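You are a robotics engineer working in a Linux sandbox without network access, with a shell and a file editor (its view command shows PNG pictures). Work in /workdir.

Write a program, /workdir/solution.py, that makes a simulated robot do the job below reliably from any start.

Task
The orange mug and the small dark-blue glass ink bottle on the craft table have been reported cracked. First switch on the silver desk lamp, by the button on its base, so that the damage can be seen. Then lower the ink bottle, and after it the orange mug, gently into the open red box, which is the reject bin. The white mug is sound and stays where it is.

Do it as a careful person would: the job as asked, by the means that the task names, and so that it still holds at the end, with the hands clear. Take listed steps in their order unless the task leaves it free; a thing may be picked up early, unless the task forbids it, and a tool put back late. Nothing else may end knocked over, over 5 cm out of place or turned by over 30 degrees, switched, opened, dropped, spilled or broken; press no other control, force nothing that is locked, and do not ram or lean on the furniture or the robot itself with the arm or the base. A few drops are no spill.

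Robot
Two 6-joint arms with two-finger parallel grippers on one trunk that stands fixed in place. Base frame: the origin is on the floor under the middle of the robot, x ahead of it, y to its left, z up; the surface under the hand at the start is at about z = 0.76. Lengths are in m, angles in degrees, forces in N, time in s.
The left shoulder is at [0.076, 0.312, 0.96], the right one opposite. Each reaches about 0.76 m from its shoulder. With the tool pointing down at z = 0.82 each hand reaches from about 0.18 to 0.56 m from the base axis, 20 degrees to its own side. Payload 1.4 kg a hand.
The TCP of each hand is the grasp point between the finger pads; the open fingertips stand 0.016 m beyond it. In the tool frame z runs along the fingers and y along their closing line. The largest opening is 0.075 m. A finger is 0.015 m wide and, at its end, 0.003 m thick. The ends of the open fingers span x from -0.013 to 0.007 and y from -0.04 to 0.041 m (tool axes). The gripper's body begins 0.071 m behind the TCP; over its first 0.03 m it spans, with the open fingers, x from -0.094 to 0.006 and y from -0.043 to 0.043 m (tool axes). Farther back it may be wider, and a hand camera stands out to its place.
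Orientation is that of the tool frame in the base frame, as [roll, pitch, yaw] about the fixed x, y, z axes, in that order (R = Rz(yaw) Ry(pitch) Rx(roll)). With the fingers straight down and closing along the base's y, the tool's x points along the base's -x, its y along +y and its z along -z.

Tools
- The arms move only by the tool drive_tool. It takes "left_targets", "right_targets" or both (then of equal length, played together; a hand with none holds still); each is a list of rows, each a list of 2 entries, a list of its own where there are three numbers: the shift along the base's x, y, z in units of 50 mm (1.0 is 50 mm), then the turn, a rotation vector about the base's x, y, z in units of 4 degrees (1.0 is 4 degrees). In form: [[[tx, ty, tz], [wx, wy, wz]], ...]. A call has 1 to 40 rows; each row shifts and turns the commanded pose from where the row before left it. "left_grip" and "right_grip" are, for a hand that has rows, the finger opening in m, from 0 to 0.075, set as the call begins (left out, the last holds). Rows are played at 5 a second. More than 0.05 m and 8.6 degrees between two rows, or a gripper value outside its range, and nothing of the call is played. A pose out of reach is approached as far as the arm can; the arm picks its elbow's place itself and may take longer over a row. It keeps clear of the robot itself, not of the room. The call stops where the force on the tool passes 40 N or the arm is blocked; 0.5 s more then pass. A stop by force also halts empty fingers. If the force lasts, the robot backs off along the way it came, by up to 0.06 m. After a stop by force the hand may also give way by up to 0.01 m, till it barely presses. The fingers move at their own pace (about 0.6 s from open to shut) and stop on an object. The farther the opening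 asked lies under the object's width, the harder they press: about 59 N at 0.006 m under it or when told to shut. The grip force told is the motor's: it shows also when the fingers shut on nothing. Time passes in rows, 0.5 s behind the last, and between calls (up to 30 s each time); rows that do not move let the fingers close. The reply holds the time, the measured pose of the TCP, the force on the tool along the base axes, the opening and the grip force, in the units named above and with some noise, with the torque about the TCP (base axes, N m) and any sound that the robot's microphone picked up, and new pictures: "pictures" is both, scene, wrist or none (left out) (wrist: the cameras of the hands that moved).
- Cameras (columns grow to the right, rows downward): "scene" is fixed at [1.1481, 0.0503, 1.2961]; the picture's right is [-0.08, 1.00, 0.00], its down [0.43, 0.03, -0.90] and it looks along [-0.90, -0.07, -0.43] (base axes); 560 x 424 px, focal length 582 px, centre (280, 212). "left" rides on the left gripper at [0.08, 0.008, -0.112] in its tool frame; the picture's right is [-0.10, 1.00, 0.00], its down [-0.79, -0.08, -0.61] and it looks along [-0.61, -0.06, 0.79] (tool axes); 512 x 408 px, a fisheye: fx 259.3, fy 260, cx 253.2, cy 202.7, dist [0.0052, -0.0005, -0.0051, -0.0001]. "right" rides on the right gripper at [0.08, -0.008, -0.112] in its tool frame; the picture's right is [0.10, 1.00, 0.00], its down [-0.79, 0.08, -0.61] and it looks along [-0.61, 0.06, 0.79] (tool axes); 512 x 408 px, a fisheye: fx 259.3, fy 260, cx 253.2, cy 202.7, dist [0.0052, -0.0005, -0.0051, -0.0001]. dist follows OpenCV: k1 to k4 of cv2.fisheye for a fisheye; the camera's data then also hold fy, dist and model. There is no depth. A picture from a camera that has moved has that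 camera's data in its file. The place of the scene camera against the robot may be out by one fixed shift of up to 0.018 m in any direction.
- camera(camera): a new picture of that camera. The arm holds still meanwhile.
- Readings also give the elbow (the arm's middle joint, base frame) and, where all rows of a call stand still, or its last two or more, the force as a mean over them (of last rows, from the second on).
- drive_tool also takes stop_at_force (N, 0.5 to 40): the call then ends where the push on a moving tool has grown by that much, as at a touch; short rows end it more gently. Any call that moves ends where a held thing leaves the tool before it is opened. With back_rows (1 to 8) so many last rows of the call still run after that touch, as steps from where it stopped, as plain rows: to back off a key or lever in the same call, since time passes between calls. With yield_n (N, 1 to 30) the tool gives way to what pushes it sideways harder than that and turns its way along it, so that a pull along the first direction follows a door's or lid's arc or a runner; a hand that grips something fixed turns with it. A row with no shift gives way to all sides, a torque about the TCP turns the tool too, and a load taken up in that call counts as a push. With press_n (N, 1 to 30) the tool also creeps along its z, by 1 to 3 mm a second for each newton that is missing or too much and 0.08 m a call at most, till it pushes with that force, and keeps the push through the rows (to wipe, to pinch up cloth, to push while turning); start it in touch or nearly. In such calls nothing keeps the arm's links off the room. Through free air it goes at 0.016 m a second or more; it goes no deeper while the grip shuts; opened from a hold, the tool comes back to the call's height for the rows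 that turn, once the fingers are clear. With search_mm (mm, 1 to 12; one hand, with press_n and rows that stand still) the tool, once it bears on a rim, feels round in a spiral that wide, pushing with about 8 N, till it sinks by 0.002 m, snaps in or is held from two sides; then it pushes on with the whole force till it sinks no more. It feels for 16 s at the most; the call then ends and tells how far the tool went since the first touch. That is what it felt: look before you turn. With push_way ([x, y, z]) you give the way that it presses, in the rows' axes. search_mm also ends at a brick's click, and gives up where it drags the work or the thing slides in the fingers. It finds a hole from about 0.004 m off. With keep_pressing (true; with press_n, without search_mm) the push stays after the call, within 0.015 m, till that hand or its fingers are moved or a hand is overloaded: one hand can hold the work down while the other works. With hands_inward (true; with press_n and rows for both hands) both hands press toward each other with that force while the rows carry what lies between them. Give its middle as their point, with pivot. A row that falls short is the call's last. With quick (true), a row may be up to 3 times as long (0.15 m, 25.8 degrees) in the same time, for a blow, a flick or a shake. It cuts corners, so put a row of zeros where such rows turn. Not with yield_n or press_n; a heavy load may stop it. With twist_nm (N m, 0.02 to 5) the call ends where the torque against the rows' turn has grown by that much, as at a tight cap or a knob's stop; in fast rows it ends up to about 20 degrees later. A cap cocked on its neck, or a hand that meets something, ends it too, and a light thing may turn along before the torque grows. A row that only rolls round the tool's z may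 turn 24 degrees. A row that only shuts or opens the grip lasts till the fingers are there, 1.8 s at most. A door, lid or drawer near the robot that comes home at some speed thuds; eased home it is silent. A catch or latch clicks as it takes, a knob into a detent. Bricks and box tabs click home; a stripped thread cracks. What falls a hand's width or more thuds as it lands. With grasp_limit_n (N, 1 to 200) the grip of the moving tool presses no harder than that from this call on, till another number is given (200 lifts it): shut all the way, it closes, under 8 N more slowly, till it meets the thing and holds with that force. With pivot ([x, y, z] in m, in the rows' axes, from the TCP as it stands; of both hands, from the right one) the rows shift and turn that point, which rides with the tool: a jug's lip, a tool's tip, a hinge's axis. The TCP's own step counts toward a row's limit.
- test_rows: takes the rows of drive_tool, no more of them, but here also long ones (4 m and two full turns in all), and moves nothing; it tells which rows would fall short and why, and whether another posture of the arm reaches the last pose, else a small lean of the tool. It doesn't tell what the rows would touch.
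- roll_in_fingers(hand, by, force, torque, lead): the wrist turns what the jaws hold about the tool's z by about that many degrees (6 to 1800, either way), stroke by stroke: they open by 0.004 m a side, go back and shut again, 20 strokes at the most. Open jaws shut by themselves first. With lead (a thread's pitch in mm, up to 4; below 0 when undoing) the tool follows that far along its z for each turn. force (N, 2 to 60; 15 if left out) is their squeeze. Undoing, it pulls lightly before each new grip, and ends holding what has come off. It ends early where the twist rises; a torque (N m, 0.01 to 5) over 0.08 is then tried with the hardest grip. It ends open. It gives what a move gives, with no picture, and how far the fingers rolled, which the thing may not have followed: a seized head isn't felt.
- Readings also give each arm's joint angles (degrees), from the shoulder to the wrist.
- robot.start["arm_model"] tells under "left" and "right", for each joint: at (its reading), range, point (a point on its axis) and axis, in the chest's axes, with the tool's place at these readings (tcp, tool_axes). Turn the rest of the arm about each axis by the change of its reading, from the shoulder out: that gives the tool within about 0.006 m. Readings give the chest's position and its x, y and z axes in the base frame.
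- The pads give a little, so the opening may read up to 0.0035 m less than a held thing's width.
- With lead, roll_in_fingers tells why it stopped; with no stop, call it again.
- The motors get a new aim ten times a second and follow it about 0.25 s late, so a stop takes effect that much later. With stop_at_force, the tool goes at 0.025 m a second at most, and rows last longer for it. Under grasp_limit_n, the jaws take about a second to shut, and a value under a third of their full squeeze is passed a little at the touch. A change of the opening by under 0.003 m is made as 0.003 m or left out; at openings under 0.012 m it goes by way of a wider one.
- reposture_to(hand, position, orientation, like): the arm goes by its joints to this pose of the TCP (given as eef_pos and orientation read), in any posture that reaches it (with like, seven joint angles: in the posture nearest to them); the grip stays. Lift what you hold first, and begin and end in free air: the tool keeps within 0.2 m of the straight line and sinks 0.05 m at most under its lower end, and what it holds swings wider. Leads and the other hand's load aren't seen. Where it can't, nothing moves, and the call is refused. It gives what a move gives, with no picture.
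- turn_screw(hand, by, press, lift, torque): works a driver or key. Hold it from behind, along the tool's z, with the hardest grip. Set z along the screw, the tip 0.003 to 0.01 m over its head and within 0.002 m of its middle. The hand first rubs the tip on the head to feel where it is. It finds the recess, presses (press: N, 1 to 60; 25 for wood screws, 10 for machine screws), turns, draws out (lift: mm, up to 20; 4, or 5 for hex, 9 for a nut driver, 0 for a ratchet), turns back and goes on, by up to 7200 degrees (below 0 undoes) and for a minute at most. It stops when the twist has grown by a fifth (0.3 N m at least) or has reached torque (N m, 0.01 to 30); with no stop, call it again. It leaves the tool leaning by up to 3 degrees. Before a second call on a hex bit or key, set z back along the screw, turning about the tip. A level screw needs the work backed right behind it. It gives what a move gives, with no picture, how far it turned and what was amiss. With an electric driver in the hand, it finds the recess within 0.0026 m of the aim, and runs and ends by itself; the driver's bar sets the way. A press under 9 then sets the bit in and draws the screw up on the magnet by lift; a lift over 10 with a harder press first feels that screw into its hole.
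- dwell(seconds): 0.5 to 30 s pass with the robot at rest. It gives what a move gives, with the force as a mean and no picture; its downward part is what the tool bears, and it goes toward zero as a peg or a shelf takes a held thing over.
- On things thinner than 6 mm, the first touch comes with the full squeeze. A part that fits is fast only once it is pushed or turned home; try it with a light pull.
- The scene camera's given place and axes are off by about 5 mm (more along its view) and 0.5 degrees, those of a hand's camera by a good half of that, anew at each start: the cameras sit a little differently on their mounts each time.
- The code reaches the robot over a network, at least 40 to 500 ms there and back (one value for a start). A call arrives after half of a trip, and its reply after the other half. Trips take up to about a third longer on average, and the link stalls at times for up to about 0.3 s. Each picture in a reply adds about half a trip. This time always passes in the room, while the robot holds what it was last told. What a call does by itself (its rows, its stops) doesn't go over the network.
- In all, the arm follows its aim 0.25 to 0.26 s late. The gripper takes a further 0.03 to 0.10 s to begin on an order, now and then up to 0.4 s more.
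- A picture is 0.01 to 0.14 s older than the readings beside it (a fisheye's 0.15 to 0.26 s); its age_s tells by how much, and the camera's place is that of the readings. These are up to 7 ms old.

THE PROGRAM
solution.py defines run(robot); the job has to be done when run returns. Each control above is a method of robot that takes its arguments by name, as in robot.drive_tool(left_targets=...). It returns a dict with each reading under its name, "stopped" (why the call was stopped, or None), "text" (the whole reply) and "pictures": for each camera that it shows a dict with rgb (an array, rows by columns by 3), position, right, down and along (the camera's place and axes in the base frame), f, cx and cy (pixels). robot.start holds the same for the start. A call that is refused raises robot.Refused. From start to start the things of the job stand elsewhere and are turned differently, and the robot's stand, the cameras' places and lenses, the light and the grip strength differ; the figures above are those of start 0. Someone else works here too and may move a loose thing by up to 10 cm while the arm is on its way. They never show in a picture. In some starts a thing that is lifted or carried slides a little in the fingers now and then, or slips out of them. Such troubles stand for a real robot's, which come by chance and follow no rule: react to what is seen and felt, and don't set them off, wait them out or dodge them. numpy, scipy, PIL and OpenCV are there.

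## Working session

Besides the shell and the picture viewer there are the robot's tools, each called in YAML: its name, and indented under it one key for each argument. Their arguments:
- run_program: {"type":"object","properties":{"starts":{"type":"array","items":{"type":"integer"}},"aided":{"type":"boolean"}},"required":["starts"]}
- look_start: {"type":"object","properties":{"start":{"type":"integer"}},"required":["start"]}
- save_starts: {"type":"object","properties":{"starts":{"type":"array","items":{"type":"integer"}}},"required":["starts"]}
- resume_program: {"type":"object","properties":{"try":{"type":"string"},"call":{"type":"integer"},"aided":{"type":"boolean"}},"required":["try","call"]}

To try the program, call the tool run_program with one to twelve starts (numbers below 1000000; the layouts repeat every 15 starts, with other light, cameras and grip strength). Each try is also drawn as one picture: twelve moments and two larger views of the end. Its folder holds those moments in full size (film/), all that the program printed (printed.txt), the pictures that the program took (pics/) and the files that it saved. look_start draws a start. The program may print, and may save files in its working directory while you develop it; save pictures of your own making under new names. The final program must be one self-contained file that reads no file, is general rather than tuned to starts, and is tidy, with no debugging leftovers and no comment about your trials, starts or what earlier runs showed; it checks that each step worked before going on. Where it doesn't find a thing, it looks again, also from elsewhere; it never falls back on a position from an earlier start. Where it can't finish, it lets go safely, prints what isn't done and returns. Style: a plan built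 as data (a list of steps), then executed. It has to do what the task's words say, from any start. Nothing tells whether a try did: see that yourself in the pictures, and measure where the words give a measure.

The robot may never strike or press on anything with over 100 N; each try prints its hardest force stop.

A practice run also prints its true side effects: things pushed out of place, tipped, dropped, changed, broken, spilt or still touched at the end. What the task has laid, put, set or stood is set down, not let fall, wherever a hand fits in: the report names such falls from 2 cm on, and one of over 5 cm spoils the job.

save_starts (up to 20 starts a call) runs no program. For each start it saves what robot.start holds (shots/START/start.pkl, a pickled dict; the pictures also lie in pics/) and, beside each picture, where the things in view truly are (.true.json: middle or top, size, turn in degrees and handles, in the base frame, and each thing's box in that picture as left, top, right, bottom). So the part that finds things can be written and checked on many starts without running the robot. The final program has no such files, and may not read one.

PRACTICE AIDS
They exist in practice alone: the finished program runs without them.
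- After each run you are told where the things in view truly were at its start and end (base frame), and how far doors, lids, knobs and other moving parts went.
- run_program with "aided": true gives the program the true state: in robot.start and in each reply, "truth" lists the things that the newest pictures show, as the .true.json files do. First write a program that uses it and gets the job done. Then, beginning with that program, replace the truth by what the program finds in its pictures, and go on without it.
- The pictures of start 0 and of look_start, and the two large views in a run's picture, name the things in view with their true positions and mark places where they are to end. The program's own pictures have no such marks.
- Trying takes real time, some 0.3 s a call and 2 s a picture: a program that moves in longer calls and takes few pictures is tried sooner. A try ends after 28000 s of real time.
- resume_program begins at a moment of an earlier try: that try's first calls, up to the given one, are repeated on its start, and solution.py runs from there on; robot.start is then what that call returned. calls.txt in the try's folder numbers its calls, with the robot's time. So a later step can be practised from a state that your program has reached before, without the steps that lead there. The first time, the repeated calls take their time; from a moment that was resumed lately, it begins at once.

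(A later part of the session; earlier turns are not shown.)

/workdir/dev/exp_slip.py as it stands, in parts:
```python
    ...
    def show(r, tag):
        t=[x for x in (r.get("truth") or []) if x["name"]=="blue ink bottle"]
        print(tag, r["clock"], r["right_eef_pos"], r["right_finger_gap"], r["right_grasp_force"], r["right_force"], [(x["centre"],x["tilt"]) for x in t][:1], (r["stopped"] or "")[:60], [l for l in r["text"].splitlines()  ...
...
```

```bash
cd /workdir && cat > dev/show.sh <<'E'
#!/bin/bash
# show.sh RUN FROM TO : compact log
awk -v a=$2 -v b=$3 '/^#/{n=substr($1,2)+0} n>=a&&n<=b' /workdir/runs/$1/log.txt | sed -E 's/ (sag|err) \[[^]]*\]( \[[^]]*\])?//g; s/ q3 [0-9]+//; s/ t=[0-9.]+//; s/ [0-9.]+s$//; s/  +/ /g; s/\[ /[/g; s/ \]/]/g' | cut -c1-${4:-190}
E
chmod +x dev/show.sh; dev/show.sh 029_start303 25 44; echo; dev/show.sh 029_start307 68 106 | grep -v plan
```

```text
#25 l move<travel<park_left at [0.261 0.401 0.979] off [0.5 1.5 -1.4] 0.4deg gap 0.0 sq 37.0 F [-0.2, -0.8, -1.9] 
Done: take the left hand clear
 plan [0.37 0.056 0.792] heading 52 lean 18 room 20
 plan [0.37 0.056 0.792] heading 52 lean 18 room 20
 plan [0.37 0.056 0.792] heading 52 lean 18 room 20
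#26 r move<travel<home_in at [0.344 0.026 0.898] off [0.4 -0.4 0.8] 0.1deg gap 0.075 sq 0.0 F [-2.5, -3.9, -0.7] 
#27 LOOK r bottle(4,2,-0) box(5,1,1) mug(4,3,-1)
 plan [0.37 0.057 0.792] heading 52 lean 18 room 20
#28 r move<settle<home_in at [0.37 0.059 0.853] off [0.1 2. 0.7] 0.5deg gap 0.075 sq 0.0 F [-3.0, -4.2, 0.0] 
#29 LOOK r bottle(4,1,0) mug(4,3,-1)
 plan [0.37 0.056 0.792] heading 52 lean 18 room 20
#30 r move<descend<_descend at [0.369 0.057 0.821] off [-0.8 -0.5 -1.4] 0.4deg gap 0.075 sq 0.0 F [0.3, -0.4, 0.3] 
#31 r move<descend<_descend at [0.369 0.056 0.793] off [-1.5 -0.9 0.8] 0.4deg gap 0.075 sq 0.0 F [0.9, 0.9, 1.7] 
#32 LOOK r bottle(4,2,-0) mug(4,3,-1)
#33 r grip<_g<take at [0.367 0.055 0.79] gap 0.051 sq 18.5 F [-1.9, -2.1, 3.1] 
#34 r move<rise<_rise at [0.363 0.051 0.801] off [-4.1 -4.1 -9.4] 2.0deg gap 0.051 sq 18.7 F [-0.1, -0.3, -3.4] foot 9.4 
#35 r move<rise<_rise at [0.364 0.05 0.832] off [0.4 -0.3 1.2] 0.2deg gap 0.051 sq 18.8 F [0.0, -0.2, -3.6] foot 40.1 
#36 r move<rise<_rise at [0.363 0.05 0.851] off [-0.3 -0.3 0.3] 0.1deg gap 0.051 sq 18.1 F [0.1, 0.5, -3.1] foot 59.3 
#38 r report_slip<drive<_d at [0.365 0.052 0.885] gap 0.0 sq 4.6 F [-0.7, -1.8, 0.0] 
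#38 r move<rise<_rise at [0.365 0.052 0.885] off [1.5 1.6 -16.6] 0.9deg gap 0.0 sq 4.6 F [-0.7, -1.8, 0.0] ?
Trouble (lower the ink bottle into the red box): the bottle slipped out of the fingers
#39 r move<rise<_rise at [0.365 0.051 0.907] off [0.1 -1.2 -3.5] 0.5deg gap 0.0 sq 4.6 F [0.1, 0.2, -2.8] 
#40 r move<travel<look_from at [0.229 -0.191 1.053] off [-0.7 -0.8 2.6] 0.5deg gap 0.0749 sq 0.0 F [0.6, 2.4, -0.1] 
#41 LOOK r box(5,2,0) TRULYMOVED bottle [-94. -197.] -45deg
#42 r move<travel<look_from at [0.331 -0.079 1.03] off [1.2 1.4 0.2] 0.2deg gap 0.0749 sq 0.0 F [-0.2, -0.7, 0.5] 
#43 LOOK r box(6,1,1) mug(4,4,3)
#44 r move<travel<look_from at [0.31 -0.197 0.98] off [-2.5 -1.6 0.5] 0.6deg gap 0.0749 sq 0.1 F [2.7, 1.5, 1.5] 

#68 r move<rise<_rise at [0.599 0. 0.88] off [0.6 -0.1 4.5] 0.4deg gap 0.0077 sq 52.3 F [-3.6, -2.5, -4.6] foot 42.4 
#69 r move<rise<_rise at [0.599 -0. 0.898] off [-0.2 -0.5 2.6] 0.3deg gap 0.0077 sq 51.6 F [-9.4, -5.9, -5.0] foot 60.5 
#70 r move<rise<_rise at [0.582 -0.01 0.942] off [0.6 0.3 -5.4] 0.4deg gap 0.0077 sq 51.9 F [3.8, 2.4, -3.4] foot 104.4 
#71 LOOK r HELD mug [3. -3. 1.] tilt 3/3.0 in tool [51. 29. 57.]
SABOTAGE fell mug
#72 r move<_pick<fetch at [0.581 -0.01 0.911] off [-1.2 -0.3 -7.1] 1.0deg gap 0.0077 sq 52.1 F [8.6, 3.4, -2.4] foot 72.8 
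#73 r _pick<fetch<put_in_box at [0.585 -0.008 0.916] gap 0.013 sq 0.1 F [5.9, 2.7, -1.7] 
#74 r _pick<fetch<put_in_box at [0.586 -0.007 0.924] gap 0.0 sq 39.8 F [1.2, 0.5, -0.7] 
#76 r report_slip<drive<_d at [0.586 -0.007 0.924] gap 0.0 sq 39.8 F [2.5, 0.3, -1.5] 
#76 r _pick<fetch<put_in_box at [0.586 -0.007 0.924] gap 0.0 sq 39.8 F [2.5, 0.3, -1.5] ?
Trouble (lower the orange mug into the red box): the mug slipped out of the fingers
#77 r move<travel<look_from at [0.228 -0.192 1.048] off [-2. -2.4 -2.] 0.4deg gap 0.0744 sq 0.1 F [2.2, -0.1, 0.9] 
#78 LOOK r bottle(7,-1,0) box(6,-2,1) TRULYMOVED mug [19. -104.] -29deg
#79 r move<travel<look_from at [0.331 -0.079 1.029] off [0.9 1.1 -0.7] 0.2deg gap 0.0744 sq 0.0 F [-2.6, -2.7, -2.9] 
#80 LOOK r bottle(7,-1,-0) box(6,-2,1) mug(-8,7,-85)TILT89.0LIES[568. -84. 249.]
#81 r move<travel<look_from at [0.518 -0.13 0.902] off [-0.3 -1.1 1.7] 0.5deg gap 0.0744 sq 0.1 F [-6.5, -1.6, -1.0] 
#82 LOOK r bottle(6,-1,-0) box(6,-2,0) mug(-7,6,-88)TILT89.0LIES[569. -85. 246.]
#83 r move<travel<home_in at [0.518 -0.13 0.901] off [0.1 -1.2 0.5] 0.3deg gap 0.0744 sq 0.1 F [-3.5, -1.5, -0.2] 
#84 LOOK r bottle(6,-1,-0) box(6,-2,0) mug(-7,6,-88)TILT89.0LIES[569. -85. 246.]
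#85 r move<settle<home_in at [0.556 -0.115 0.856] off [0.5 -0.1 0.5] 0.2deg gap 0.0744 sq 0.1 F [-7.0, -3.0, -0.7] 
#86 LOOK r bottle(6,-2,-0) box(6,-2,-0) mug(-8,6,-88)TILT89.0LIES[568. -85. 246.]
#87 r move<descend<_descend at [0.553 -0.116 0.822] off [-2.5 -1. -5.7] 1.1deg gap 0.0744 sq 0.1 F [5.3, 2.8, -0.1] 
#88 r move<descend<_descend at [0.557 -0.114 0.805] off [1.9 0.6 4.5] 0.4deg gap 0.0744 sq 0.0 F [2.2, -0.1, 0.6] 
#89 r move<settle<take at [0.557 -0.113 0.802] off [2. 1.5 1.2] 0.6deg gap 0.0744 sq 0.1 F [0.9, 0.2, 2.0] 
#90 LOOK r box(7,0,-1)
#91 r grip<_g<take at [0.557 -0.112 0.801] gap 0.0713 sq 5.8 F [4.7, 1.7, 1.6] 
#92 r move<rise<_rise at [0.556 -0.114 0.818] off [-0.4 -1.4 -1.5] 0.5deg gap 0.0713 sq 5.7 F [-5.4, -2.3, -2.2] foot -18.3 
#93 r move<rise<_rise at [0.555 -0.114 0.831] off [-1.2 0. -7.7] 0.4deg gap 0.0713 sq 4.9 F [-2.5, -0.2, -4.1] foot -5.9 
#94 r move<rise<_rise at [0.555 -0.114 0.853] off [-0.3 0.1 -4.9] 0.2deg gap 0.0713 sq 5.9 F [-4.1, -1.7, -3.5] foot 15.7 
#95 r move<set_down<stand_up at [0.554 -0.113 0.852] off [-0.7 0.5 16.] 0.8deg gap 0.0713 sq 5.3 F [6.9, 2.1, 3.8] foot 15.7 
#96 r push<set_down<stand_up at [0.554 -0.114 0.851] gap 0.0713 sq 5.5 F [-0.7, -0.7, 3.7] foot 14.6 
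Trouble (lower the orange mug into the red box): something is in the way of the mug
#97 r move<rise<_rise at [0.543 -0.118 0.888] off [-1.8 -0.8 -13.] 1.6deg gap 0.071 sq 4.0 F [0.7, -0.9, -5.3] foot 50.7 
#98 r move<rise<_rise at [0.52 -0.128 0.929] off [0.4 -0.7 -9.] 0.8deg gap 0.071 sq 3.8 F [7.7, 3.0, -1.8] foot 91.2 
#99 r move<rise<_rise at [0.506 -0.132 0.94] off [-4. -0.6 -6.2] 1.5deg gap 0.071 sq 3.6 F [-0.6, -1.0, -3.7] foot 101.5 
#100 LOOK r bottle(7,-1,-0) box(7,-1,-1) HELD mug [9. 4. 7.] tilt 11/10.0 in tool [11. 2. 86.] TRULYMOVED box [-21. -17.] -7deg TRULYMOVED bottle [-15. -17.] -6deg
#101 r move<rise<_rise at [0.484 -0.14 0.96] off [1.3 0.2 -3.] 0.3deg gap 0.071 sq 4.1 F [7.3, 2.9, -0.4] foot 107.1 
#102 r move<travel<home_in at [0.39 -0.218 0.97] off [1. 2.1 -0.4] 0.8deg gap 0.071 sq 4.0 F [4.0, 1.3, -2.6] foot 123.1 
#103 LOOK r HELD mug [8. -6. 2.] tilt 1/0.0 in tool [11. 2. 85.]
#104 r move<settle<home_in at [0.422 -0.211 0.947] off [3.9 1.1 3.1] 1.5deg gap 0.071 sq 3.8 F [-3.1, 0.2, -3.8] foot 101.0 
#105 r move<settle<home_in at [0.419 -0.211 0.946] off [0.8 1.2 2.] 0.4deg gap 0.071 sq 3.5 F [-0.4, -0.2, -3.1] foot 100.7 
#106 LOOK r box(8,-1,-0) HELD mug [7. -3. 4.] tilt 0/0.0 in tool [11. 2. 85.]
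```

```bash
cd /workdir && wc -l src/*.py && cat build.sh && cat dev/show.sh
```

```text
  151 src/a_geometry.py
  216 src/b_view.py
  206 src/c_arm.py
  290 src/d_scene.py
  193 src/e_plan.py
  384 src/f_job.py
   81 src/y_sabotage.py
   71 src/z_debug.py
 1592 total
#!/bin/bash
cd /workdir; cat src/[a-f]_*.py > dev/clean.py
if [ "$1" = final ]; then cp dev/clean.py solution.py
elif [ -n "$1" ]; then (cat dev/clean.py src/z_debug.py; echo "SABOTAGE = '$1'"; cat src/y_sabotage.py) > solution.py
else cat dev/clean.py src/z_debug.py > solution.py; fi
python3 -c "import ast;ast.parse(open('solution.py').read())"; wc -l solution.py
#!/bin/bash
# show.sh RUN FROM TO : compact log
awk -v a=$2 -v b=$3 '/^#/{n=substr($1,2)+0} n>=a&&n<=b' /workdir/runs/$1/log.txt | sed -E 's/ (sag|err) \[[^]]*\]( \[[^]]*\])?//g; s/ q3 [0-9]+//; s/ t=[0-9.]+//; s/ [0-9.]+s$//; s/  +/ /g; s/\[ /[/g; s/ \]/]/g' | cut -c1-${4:-190}
```

```bash
cd /workdir && cat src/f_job.py
```

```text
# ---------------------------------------------------------------- the steps

# Places to look from: position, heading and lean.
LOOKOUTS = {
    "left": [((0.27, 0.25, 0.97), -15, 36), ((0.26, 0.33, 0.97), -30, 36), ((0.27, 0.19, 1.0), 0, 32)],
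    "right": [((0.23, -0.19, 1.05), 5, 14), ((0.33, -0.08, 1.03), 15, 25), ((0.26, -0.07, 1.05), 30, 15),
              ((0.38, -0.24, 1.03), 35, 28), ((0.33, -0.26, 1.04), -10, 20), ((0.42, -0.12, 1.04), 15, 22)],
}
BOX_LOOKOUTS = [(0, 0.05), (40, 0.03), (-40, 0.03), (0, 0.1)]  # turn, and distance short of the middle
ABOVE_THINGS = TABLE + 0.15
CARRY_HEIGHT = BOX_HEIGHT + 0.03
LONGEST_SLIDE = 0.05  # of a load that is still in the fingers
LEAST_ROOM = -0.003  # the hand may brush past a light thing where there is no other way


class Job:
    def __init__(self, robot):
        self.left, self.right = Arm(robot, "left"), Arm(robot, "right")
        self.scene = Scene()
        self.taken_from = self.dark_glow = None
        self.lowered = set()

    def travel(self, arm, goal, at=None, **options):
        for pose in choose_route(self.scene, arm, goal, at):
            stop = arm.move(pose, 0.018 if arm.held else 0.028, **options)
            if stop and stop != OUT_OF_REACH:
                raise Trouble(f"the {arm.side} hand was stopped on its way: {stop}")

    def rise(self, arm, height=ABOVE_THINGS):
        """Straight up clear of the things, and toward the shoulder where the reach is short."""
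        for _ in range(4):
            left = height - arm.pose.origin[2]
            if left < 0.012:
                return
            up, back = arm.way_out(arm.pose), -yawed(arm.outward(arm.pose.origin))[:, 0]
            shifts = min(left, 0.05) * up + np.outer(np.arange(0, 0.06, 0.005), back)
            poses = Pose(np.repeat(arm.pose.axes[None], len(shifts), 0), arm.pose.origin + shifts)
            slack = clearance(self.scene, arm, poses, arm.gap)[1]
            straight = np.argmax(slack > min(0.008, slack.max() - 0.001))
            if straight == 0 and left > 0.05:
                top = arm.pose.shifted(left * up)
                if clearance(self.scene, arm, Pose(top.axes[None], top.origin[None]), arm.gap)[1][0] > 0.008:
                    arm.move(top)
                    continue
            arm.move(poses.pick(straight))

    def descend(self, arm, goal):
        """Go down to a pose in short stages, so that anything in the way is met softly."""
        start = arm.pose
        step = start.step_to(goal)
        count = int(abs(step[5]) / 0.032) + 1
        for k in range(count):
            stage = start.moved(step * (k + 1) / count)
            if arm.move(stage) or arm.pose.origin[2] > stage.origin[2] + 0.011:
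                raise Trouble(f"something is in the way of the {arm.side} hand")

    def lookouts(self, arm):
        return [Pose(tool_axes(heading * DEG, lean * DEG), np.array(position))
                for position, heading, lean in LOOKOUTS[arm.side]]

    def box_lookouts(self):
        middle = self.scene.spot("box").origin
        heading = self.right.outward(middle)
        return [Pose(tool_axes(heading + turned * DEG, 14 * DEG), middle + 0.22 * UP - back * yawed(heading)[:, 0])
                for turned, back in BOX_LOOKOUTS]

    def look_from(self, arm, pose):
        self.rise(arm)
        self.travel(arm, pose, grip=None if arm.held else OPEN)
        return self.scene.look(arm)

    def seek(self, names):
        """Look from one place after another until these things have been seen."""
        for arm, missing in ((self.right, set(names) - {"lamp"}), (self.left, set(names) & {"lamp"})):
            poses = self.lookouts(arm)
            if arm is self.right and "box" in self.scene.known:
                poses[2:2] = self.box_lookouts()
            for pose in poses:
                if missing:
                    missing -= self.look_from(arm, pose)
            if missing:
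                raise Trouble("cannot find the " + " or the ".join(sorted(missing)))

    def survey(self):
        uncalibrated = [arm for arm in (self.left, self.right) if not arm.calibrate_mount()]
        seen = set()
        for arm, number in ((self.right, 0), (self.right, 1), (self.left, 0)):
            seen |= self.look_from(arm, self.lookouts(arm)[number])
            if arm in uncalibrated and arm.calibrate_mount():
                uncalibrated.remove(arm)
        self.seek(set(SHAPES) - seen)

    def home_in(self, arm, name, choose, stages, gap):
        """Come near the pose that choose() gives, through stages of (up, back, tolerance), looking
        and choosing anew at each, and beginning again if the thing has moved."""
        (goal, room), stage = choose(), 0
        for _ in range(len(stages) + 6):
            if room < -0.02:
                raise Trouble(f"the hand cannot get at the {name}")
            up, back, tolerance = stages[stage]
            offset = up * arm.way_out(goal) - back * yawed(arm.outward(goal.origin))[:, 0]
            if arm.distance(goal.shifted(offset)) > 0.08 or stage == 0:
                self.travel(arm, goal.shifted(offset), grip=gap)
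            elif arm.settle(goal.shifted(offset), 0.004):
                self.rise(arm)
                stage = 0
                continue
            if name not in self.scene.look(arm) | self.scene.out_of_sight:
                raise Trouble(f"the {name} is not where it was")
            old, (goal, room) = goal, choose()
            change = np.linalg.norm(old.step_to(goal) * [0.05, 0.05, 0.05, 1, 1, 1])
            if change > 0.025 and stage:
                self.rise(arm, goal.origin[2] + stages[0][0])
                goal, room, stage = old, 0, 0
            elif change < tolerance:
                stage += 1
                if stage == len(stages):
                    if room < LEAST_ROOM:
                        raise Trouble(f"there is no room for the hand at the {name}")
                    return goal
        raise Trouble(f"the hand does not come to rest over the {name}")

    def lamp_glow(self):
        """How much warmer the table is toward the lamp's head than beside its foot, taken in strips
        so that the fringe of a glaring pool counts; and whether there is such a glare."""
        arm = self.left
        view, reading = arm.view()
        lamp = self.scene.pose("lamp") @ Pose(yawed(LAMP_TURN), np.zeros(3))
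        spots = grid(np.arange(-0.18, 0.18, 0.005), np.arange(-0.0975, 0.16, 0.005), [0])
        pixels = view.project(((reading.moved(arm.error) @ arm.mount).inverse() @ lamp).points(spots))
        red, blue = (sample(view.rgb[..., c], pixels) + 1 for c in (0, 2))
        bare = sample((~view.blind).astype(np.float32), pixels) > 0.99
        bare &= (np.linalg.norm(spots, axis=1) > 0.1) & (lamp.points(spots)[:, 0] < lamp.origin[0] + 0.02)

        def colour(low, high):
            strip = bare & (low < spots[:, 1]) & (spots[:, 1] < high)
            if np.count_nonzero(strip) < 8:
                return None
            strip &= blue >= np.median(blue[strip])
            return np.median(np.log(red / blue)[strip]), np.median(blue[strip])

        plain = colour(-0.1, -0.04)
        pool = [colour(low, low + 0.02) for low in np.arange(0, 0.15, 0.02)]
        pool = [strip for strip in pool if plain and strip and strip[1] > 0.7 * plain[1]]
        if len(pool) < 3:
            raise Trouble("cannot see the table by the lamp")
        warmth, brightness = np.max(pool, axis=0)
        return warmth - plain[0], brightness > 250

    def lamp_is_lit(self):
        """Each click turns the lamp on or off, so after an odd number less light will do as proof."""
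        glow, glare = self.lamp_glow()
        if self.dark_glow is None:
            self.dark_glow = glow if self.left.clicks == 0 else 0.0
        print("      glow", round(glow, 3), glare, self.left.clicks)
        if self.left.clicks % 2:
            return glare or glow > self.dark_glow + 0.025
        return glow > self.dark_glow + 0.07

    def press(self, goal, hardest):
        """Set the fingertip on the button and push harder until it clicks."""
        arm = self.left
        clicks = arm.clicks
        arm.settle(goal.shifted(0.008 * UP), 0.003)
        sag = arm.sag
        arm.move(goal, 0.004)
        arm.sag = sag
        for force in (2, 2, 4, 8, 13, 19, 26, 34):
            astray = np.linalg.norm((arm.pose.point(FINGERTIP) - goal.point(FINGERTIP))[:2]) > 0.012
            if arm.clicks > clicks or force > hardest or astray:
                break
            arm.push(FINGERTIP, force)
        arm.push(FINGERTIP, 0)

    def switch_on_lamp(self):
        arm, scene = self.left, self.scene
        self.rise(arm)
        for hardest in (13, 26, 34):
            goal = self.home_in(arm, "lamp", lambda: choose_press(scene, arm),
                                [(0.12, 0.1, 0.025), (0.06, 0.02, 0.01), (0.025, 0.0, 0.003)], 0.0)
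            if self.lamp_is_lit():
                return
            over = arm.pose
            self.press(goal, hardest)
            arm.move(over)
            if self.lamp_is_lit():
                return
        raise Trouble("the lamp stays dark")

    def park_left(self):
        arm = self.left
        self.rise(arm)
        position = arm.pivots[0] * [1, 1, 0] + [0.2, 0.1, 0.98]
        self.travel(arm, Pose(tool_axes(15 * DEG, 20 * DEG), position))

    def take(self, name):
        arm, scene = self.right, self.scene
        if name in scene.may_lie:  # a near look tells which way up it is
            goal = choose_grasp(scene, arm, name, choose_grip(scene, arm, name)[0])[0]
            self.look_from(arm, goal.shifted(0.1 * arm.way_out(goal) - 0.04 * yawed(arm.outward(goal.origin))[:, 0]))
            scene.may_lie.discard(name)
        grip = choose_grip(scene, arm, name)[0]
        stages = [(grip.hover + 0.045, 0.04, 0.025), (grip.hover, 0.0, 0.005)]
        goal = self.home_in(arm, name, lambda: choose_grasp(scene, arm, name, grip), stages, grip.opening)
        relative = scene.spot(name).origin - goal.origin
        self.descend(arm, goal)
        for _ in range(4):
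            arm.settle(goal, 0.004)
            scene.look(arm)  # from so low it may be hidden; then the fingers' gap will tell
            goal = Pose(goal.axes, scene.spot(name).origin - relative)
            off = goal.origin - arm.pose.origin
            if np.linalg.norm(off) < 0.005:
                break
            if np.linalg.norm(off[:2]) > 0.012:
                raise Trouble(f"the {name} has moved")
        else:
            raise Trouble(f"the fingers do not get round the {name}")
        arm.grip(0.0, grasp_limit_n=grip.squeeze)
        if not grip.gaps[0] < arm.gap < grip.gaps[1]:
            arm.grip(grip.opening)
            raise Trouble(f"the fingers did not close on the {name}")
        self.taken_from = arm.pose
        arm.load(name, arm.pose.inverse() @ scene.pose(name))
        scene.known.discard(name)
        scene.loosen(arm.side, [0.5 * DEG] * 3 + [0.003] * 3)

    def stand_up(self):
        """Lift a lying thing by its top, so that it swings upright in the fingers, and set it down."""
        arm = self.right
        level, lying = self.foot_height(), arm.pose @ arm.hold
        pivot = Pose(np.eye(3), arm.pose.point(PAD))
        swing = Pose(turn(90 * DEG * np.cross(lying.axes[:, 2], UP)), pivot.origin) @ pivot.inverse()
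        arm.hold = arm.pose.inverse() @ swing @ lying
        try:
            for height in np.linspace(0, level - self.foot_height() + 0.022, 4)[1:]:
                self.rise(arm, self.taken_from.origin[2] + height)
        finally:
            if arm.held:
                self.set_down(level)

    def pick_up(self):
        """Lift the load in stages and feel how it sits. If it slides off its seat, put it back."""
        arm = self.right
        try:
            for height in (0.02, 0.04, 0.06):
                self.rise(arm, self.taken_from.origin[2] + height)
            self.lift()
        except Trouble:
            if arm.held:
                self.set_down(LONGEST_SLIDE)
            raise
        self.scene.look(arm)

    def foot_height(self):
        """How far the load's lowest point is above the table."""
        arm = self.right
        return (arm.pose @ arm.hold).points(load_balls(arm.held)[:, :3])[:, 2].min() - TABLE

    def lift(self):
        self.rise(self.right, self.right.pose.origin[2] - self.foot_height() + CARRY_HEIGHT)

    def set_down(self, level):
        """Lower the load to this height and on until it is felt to rest, then let go and rise."""
        arm = self.right
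        middle = arm.hold.point(UP * HEIGHTS[arm.held] / 2)
        if self.foot_height() > level:
            arm.move(arm.pose.shifted((level - self.foot_height()) * UP), 0.004)
        laden, arm.sag = arm.sag, arm.bare_sag
        for _ in range(12):
            if arm.push(middle, 2.5) < 0.003:
                break
        if self.foot_height() > level + 0.012:
            arm.sag = laden
            raise Trouble(f"something is in the way of the {arm.held}")
        arm.push(middle, 0)
        self.scene.put(arm.held, arm.pose @ arm.hold, 0.01)
        gap = release_gap(arm)
        arm.unload()
        arm.grip(gap)
        self.rise(arm)

    def fetch(self, name):
        """Take a thing up. If it has fallen over, first stand it on its foot again."""
        for _ in range(4):
            self.take(name)
            if not self.scene.lies(name):
                return self.pick_up()
            self.scene.may_lie.add(name)
            self.stand_up()
        raise Trouble(f"the {name} does not stand")

    def lower_into_box(self):
        arm, scene = self.right, self.scene
        stages = [(BOX_HEIGHT + 0.04, 0.03, 0.025), (BOX_HEIGHT + 0.015, 0.0, 0.005)]
        goal = self.home_in(arm, "box", lambda: choose_spot(scene, arm), stages, None)
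        box = scene.pose("box")
        self.descend(arm, goal.shifted(0.018 * UP))
        arm.settle(goal.shifted(0.018 * UP), 0.005)
        if "box" in scene.look(arm, follow=False) and np.linalg.norm(scene.pose("box").origin - box.origin) > 0.012:
            raise Trouble("the box has moved")
        self.set_down(BOX_WALL)

    def inspect_box(self, names):
        """Look into the box from above until these things have been seen in it."""
        missing = set(names)
        for number in range(len(BOX_LOOKOUTS)):
            if missing:
                missing -= set(filter(self.scene.in_box, self.look_from(self.right, self.box_lookouts()[number])))
        if missing:
            raise Trouble("not seen in the box: the " + " and the ".join(sorted(missing)))

    def put_in_box(self, name):
        arm, scene = self.right, self.scene
        if not scene.in_box(name):
            self.lowered.discard(name)
        if name not in self.lowered:
            if scene.in_box(name) and choose_grip(scene, arm, name)[1] < LEAST_ROOM:
                print(f"The {name} has fallen into the box where the fingers cannot get at it.")
            else:
                if not arm.held:
                    self.fetch(name)
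                self.lower_into_box()
            self.lowered.add(name)
        self.inspect_box(self.lowered)

    def clear_hands(self):
        self.rise(self.right)
        self.travel(self.right, self.lookouts(self.right)[0])

    def recover(self, names):
        """After trouble: get clear and look at the things anew. They may have fallen over."""
        arm, scene = self.right, self.scene
        scene.may_lie |= (set(names) | self.lowered) & set(LYING_RADII)
        self.rise(self.left)
        seen = set()
        if arm.held:
            self.lift()
            seen = scene.look(arm) | {arm.held}
            self.lift()
        self.seek(set(names) - seen)

    def let_go(self):
        """Set the load down where it was taken from."""
        arm = self.right
        if arm.held:
            self.lift()
            self.travel(arm, Pose(self.taken_from.axes, np.r_[self.taken_from.origin[:2], arm.pose.origin[2]]))
            arm.move(arm.pose.shifted((0.02 - self.foot_height()) * UP))
            self.set_down(0.0)


Step = namedtuple("Step", "task action arguments needs")
PLAN = [
    Step("find the things on the table", Job.survey, (), ()),
    Step("switch on the desk lamp", Job.switch_on_lamp, (), ("lamp",)),
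    Step("take the left hand clear", Job.park_left, (), ()),
    Step("lower the ink bottle into the red box", Job.put_in_box, ("bottle",), ("bottle", "box")),
    Step("lower the orange mug into the red box", Job.put_in_box, ("mug",), ("mug", "box")),
    Step("take the right hand clear", Job.clear_hands, (), ()),
]
TRIES = 7


def run(robot):
    job = Job(robot)
    for number, step in enumerate(PLAN):
        for attempt in range(TRIES):
            try:
                if attempt:
                    job.recover(step.needs)
                step.action(job, *step.arguments)
                print("Done:", step.task)
                break
            except (Trouble, robot.Refused) as trouble:
                print(f"Trouble ({step.task}): {trouble}")
        else:
            print("Not done:", "; ".join(s.task for s in PLAN[number:]))
            try:
                job.let_go()
            except (Trouble, robot.Refused) as trouble:
                print(f"Trouble (let go): {trouble}")
            return
```

```bash
cd /workdir && cat src/e_plan.py
```

```text
# ---------------------------------------------------------------- choosing poses

# The ways to take a thing that stands or lies, best first. The pads close on a point that is `along`
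# the thing's x, `aside` of it along the closing line, and at a height. Headings count from the thing's
# x if it lies, else from the way the arm reaches. `gaps` bound the opening of a good hold, and
# `rolls` are turns of the whole grip about the thing's axis. A lying thing is taken lightly by its top.
Grip = namedtuple("Grip", "opening along aside height headings leans hover gaps squeeze rolls", defaults=[[0]])
ROUND, STEEP, SLANTED = np.arange(-60, 70, 10) * DEG, np.arange(10, 42, 4) * DEG, np.arange(20, 58, 4) * DEG
ENDWISE, ROLLS = [0, np.pi], np.arange(-24, 25, 8) * DEG
GRIPS = {
    ("bottle", False): [Grip(OPEN, 0, 0, 0.026, ROUND, STEEP, 0.06, (0.044, 0.057), 20),
                        Grip(0.063, 0, 0, 0.026, ROUND * 2, STEEP, 0.06, (0.044, 0.057), 20)],
    ("bottle", True): [Grip(0.046, 0.031, 0, 0.0255, ENDWISE, STEEP, 0.05, (0.026, 0.036), 3, ROLLS)],
    ("mug", False): [Grip(0.038, 0, 0.029, 0.069, ROUND, SLANTED, 0.045, (0.002, 0.022), 60)],
    ("mug", True): [Grip(OPEN, 0.027, 0, 0.034, ENDWISE, np.union1d(STEEP, SLANTED), 0.055, (0.06, 0.073), 6, ROLLS)],
}
PAD = np.array([-0.004, 0.0, 0.008])

# The lamp above its base as (start, end, radius), with y the way that its arm points.
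LAMP_TURN = -147.4 * DEG
LAMP_RODS = [([0, 0, 0.03], [0, -0.048, 0.285], 0.018), ([0, -0.02, 0.07], [0, -0.04, 0.17], 0.008),
             ([0, -0.048, 0.285], [0, 0.17, 0.425], 0.018), ([0, 0.185, 0.43], [0, 0.2, 0.39], 0.035),
             ([0, 0.222, 0.345], [0, 0.215, 0.36], 0.07)]
STAND_MIDDLE, STAND_HALF = np.array([0.0, 0.0, 0.84]), np.array([0.163, 0.435, 0.031])


def to_rod(points, start, end, radius):
    axis = np.subtract(end, start)
    share = np.clip((points - start) @ axis / (axis @ axis), 0, 1)
    return np.linalg.norm(points - start - share[..., None] * axis, axis=-1) - radius


def to_solid(*outsides):
    """Distance to a solid, from the distances beyond each of its pairs of faces."""
    outsides = np.stack(outsides)
    return np.linalg.norm(np.maximum(outsides, 0), axis=0) + np.minimum(outsides.max(axis=0), 0)


def to_thing(name, points):
    """Distance to a thing from points in its frame. "handle" is the mug's handle alone."""
    x, y, z = np.moveaxis(points, -1, 0)
    if name == "box":
        wall = to_solid(np.abs(x) - BOX_HALF, np.abs(y) - BOX_HALF) + BOX_WALL / 2
        return to_solid(np.abs(wall) - BOX_WALL / 2, z - BOX_HEIGHT)
    if name == "bottle":
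        return np.minimum(to_solid(np.hypot(x, y) - BOTTLE_RADIUS, z - 0.05),
                          to_solid(np.hypot(x, y) - 0.016, z - BOTTLE_HEIGHT))
    if name == "lamp":
        points = points @ yawed(LAMP_TURN)
        return np.min([to_rod(points, *r) for r in LAMP_RODS], axis=0)
    if name == "lamp base":
        return to_solid(np.hypot(x, y) - 0.085, z - 0.025)
    handle = to_solid(np.abs(x - 0.054) - 0.02, np.abs(y) - 0.006, z - 0.081)
    return handle if name == "handle" else np.minimum(handle, to_solid(np.hypot(x, y) - MUG_RADIUS, z - MUG_HEIGHT))


def balls(points, radius):
    return np.c_[points, np.full(len(points), radius)]


def hand_balls(gap):
    """The hand as balls (x, y, z, radius) in the tool's frame."""
    fingers = [finger(side, gap, [0.016, 0.004, -0.008, -0.02, -0.032, -0.044, -0.056, -0.07], 4) for side in (-1, 1)]
    return np.vstack([balls(np.vstack(fingers), 0.0),
                      balls(grid([-0.08, -0.044, -0.008], [-0.05, -0.025, 0, 0.025, 0.05], [-0.085]), 0.016),
                      balls(grid([-0.044], [0], [-0.115, -0.15, -0.18]), 0.034),
                      balls(grid([-0.08, -0.112], [0], [-0.166]), 0.035),
                      balls(grid([0.0, 0.025, 0.05, 0.07], [0], [-0.13]), 0.014),
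                      balls(grid([0.093], [-0.008, 0.008], [-0.128]), 0.02)])


def load_balls(name):
    """A carried thing as balls in its own frame."""
    if name == "bottle":
        return balls(lathe((BOTTLE_RADIUS, 0), (BOTTLE_RADIUS, 0.04), (0.0155, BOTTLE_HEIGHT), sides=16), 0.0)
    return np.vstack([balls(lathe(*[(MUG_RADIUS, z) for z in (0, 0.04, 0.07, MUG_HEIGHT)], sides=20), 0.0),
                      balls(HANDLE, 0.006)])


def clearance(scene, arm, poses, gap, at=None):
    """For tool poses, the least room round the hand, its load and the forearm, and the least
    room of a joint to its limits (a millimetre to the degree). at names the thing being worked on."""
    aims = Pose(turn(-arm.error[:3]) @ poses.axes, poses.origin - arm.error[3:])
    joints, miss = arm.solve(aims)
    slack = np.minimum(joints - arm.limits[0], arm.limits[1] - joints).min(axis=-1) / DEG * 0.001 - 3 * miss
    hand = hand_balls(gap)
    if arm.held:
        load = load_balls(arm.held)
        hand = np.vstack([hand, np.c_[arm.hold.points(load[:, :3]), load[:, 3]]])
    links = arm.forward(joints)[1]
    forearm = [links[:, 3] + share * (links[:, 2] - links[:, 3]) for share in (0, 0.2, 0.4, 0.6)]
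    points = np.concatenate([poses.points(hand[:, :3]), np.stack(forearm, 1)], axis=1)
    room = np.minimum(to_solid(*np.moveaxis(np.abs(points - STAND_MIDDLE) - STAND_HALF, -1, 0)),
                      points[..., 2] - TABLE + 0.03)
    for name in scene.known - {arm.held}:
        local = scene.pose(name).inverse().points(points)
        solids = {"lamp": ["lamp", "lamp base"]}.get(name, [name])
        if name == at:
            solids = {"lamp": ["lamp"], "mug": ["handle"]}.get(name, [])
        for solid in solids:
            room = np.minimum(room, to_thing(solid, local))
    return (room - np.r_[hand[:, 3], [0.042] * 4]).min(axis=-1), slack


def best_pose(scene, arm, poses, gap, rise, merit, at=None, enough=0.02):
    """The pose with the most room, there and on the way down to it, plus merit; and its room."""
    def worth(room, slack):
        return np.minimum(room, enough) + 8 * np.minimum(room - 0.003, 0) + 0.5 * np.minimum(slack, 0.025)

    room, slack = clearance(scene, arm, poses, gap, at)
    short = np.argsort(-worth(room, slack) - merit)[:150]
    poses, room, slack, merit = poses.pick(short), room[short], slack[short], merit[short]
    room_above, slack_above = clearance(scene, arm, poses.shifted(rise * arm.way_out(poses)), gap, at)
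    room = np.min([room, room_above, 10 * slack + 0.002], axis=0)
    away = np.array([np.linalg.norm(arm.pose.step_to(Pose(*pose)) * [0.1, 0.1, 0.1, 1, 1, 0]) for pose in zip(*poses)])
    best = np.argmax(worth(room, np.minimum(slack, slack_above + 0.01)) + merit - 0.004 * np.tanh(away / 0.015))
    return poses.pick(best), room[best]


def choose_press(scene, arm):
    button = scene.pose("lamp").point(BUTTON)
    turns, leans = grid(np.arange(-70, 80, 10) * DEG, np.arange(20, 45, 5) * DEG).T
    axes = tool_axes(np.round(arm.outward(button), 1) + turns, leans)
    merit = -0.01 * np.abs(turns) - 0.02 * leans
    return best_pose(scene, arm, Pose(axes, button - axes @ FINGERTIP), 0.0, 0.04, merit, "lamp", 0.035)


def choose_grasp(scene, arm, name, grip):
    middle = scene.spot(name).point([grip.along, 0, grip.height])
    outward = np.round(arm.outward(middle), 1)
    headings, leans, asides, rolls = grid(grip.headings, grip.leans, np.unique([-grip.aside, grip.aside]), grip.rolls).T
    headings = headings + (scene.place(name)[2] if scene.lies(name) else outward)
    ahead = 0.03 * (leans - 21 * DEG) * (asides != 0)  # centres a slanted finger inside the mug
    axes = tool_axes(headings, leans)
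    poses = Pose(axes, Pose(yawed(headings), middle).point(np.c_[ahead, asides, 0 * ahead]) - axes @ PAD)
    poses = scene.pose(name) @ Pose(yawed(rolls), np.zeros(3)) @ scene.pose(name).inverse() @ poses
    merit = -0.006 * np.abs(wrapped(headings - outward)) - 0.015 * leans - 0.02 * np.abs(rolls)
    return best_pose(scene, arm, poses, grip.opening, grip.hover, merit, name)


def choose_grip(scene, arm, name):
    """The first way to take a thing that leaves the hand room, else the one with the most; and its room."""
    grips = GRIPS[name, scene.lies(name)]
    rooms = [choose_grasp(scene, arm, name, grip)[1] for grip in grips]
    best = np.argmax(np.minimum(rooms, 0.004))
    return grips[best], rooms[best]


def choose_spot(scene, arm):
    """Where to stand the load in the box; the bottle leaves as much room as it can for the mug."""
    box = scene.pose("box")
    spots = np.arange(-0.042, 0.043, 0.007)
    options = grid(spots, spots, np.arange(-180, 180, 10) * DEG)
    turns = wrapped(scene.place("box")[2] + options[:, 2] - arm.outward(box.origin))
    options, turns = options[np.abs(turns) < 75 * DEG], turns[np.abs(turns) < 75 * DEG]
    tool = arm.hold.inverse()
    yaws = arm.outward(box.origin) + turns - heading_of(tool)
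    loads = Pose(yawed(yaws), box.points(np.c_[options[:, :2], np.full(len(options), BOX_WALL)]))
    merit, enough = -0.002 * np.abs(turns), 0.016
    if arm.held == "bottle":
        mug_spots = loads.inverse().points(box.points(grid([-0.03, 0.03], [-0.03, 0.03], [0.03])))
        merit, enough = merit + 0.25 * to_thing("bottle", mug_spots).max(axis=1), 0.012
    return best_pose(scene, arm, loads @ tool, release_gap(arm), 0.04, merit, enough=enough)


def release_gap(arm):
    return min(OPEN, arm.gap + (0.012 if arm.held == "bottle" else 0.016))


def choose_route(scene, arm, goal, at=None):
    """Waypoints to a pose: straight if there is room, else by way of higher or nearer places."""
    start = arm.pose
    step = start.step_to(goal)
    back = -yawed(arm.outward(start.origin + step[3:] / 2))[:, 0]
    routes = [[goal]]
    for share, turned, up, near in grid([0, 0.5, 1], [0, 0.5, 1], [-0.06, 0, 0.05, 0.1], [0, 0.05, 0.1]):
        via = start.moved(np.r_[step[:3] * turned, step[3:] * share + up * UP + near * back])
        if via.origin[2] > min(start.origin[2], goal.origin[2]) - 0.001:
            routes.append([via, goal])

    def judge(route):
        legs = list(zip([start] + route, route))
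        poses = [a.moved(a.step_to(b) * share) for a, b in legs for share in np.linspace(0, 1, 9)]
        room, slack = clearance(scene, arm, stack(poses), arm.gap, at)
        wanted = np.minimum(0.025, np.linspace(room[0], room[-1], len(room)))
        lack = np.max(wanted - room) + np.max(np.minimum(0.003, min(slack[0], slack[-1])) - slack).clip(0)
        return max(lack, 0), sum(np.linalg.norm(b.origin - a.origin) for a, b in legs)

    if judge(routes[0])[0] < 0.004:
        return routes[0]
    return min(routes, key=lambda route: np.dot(judge(route), [1, 0.03]))
```

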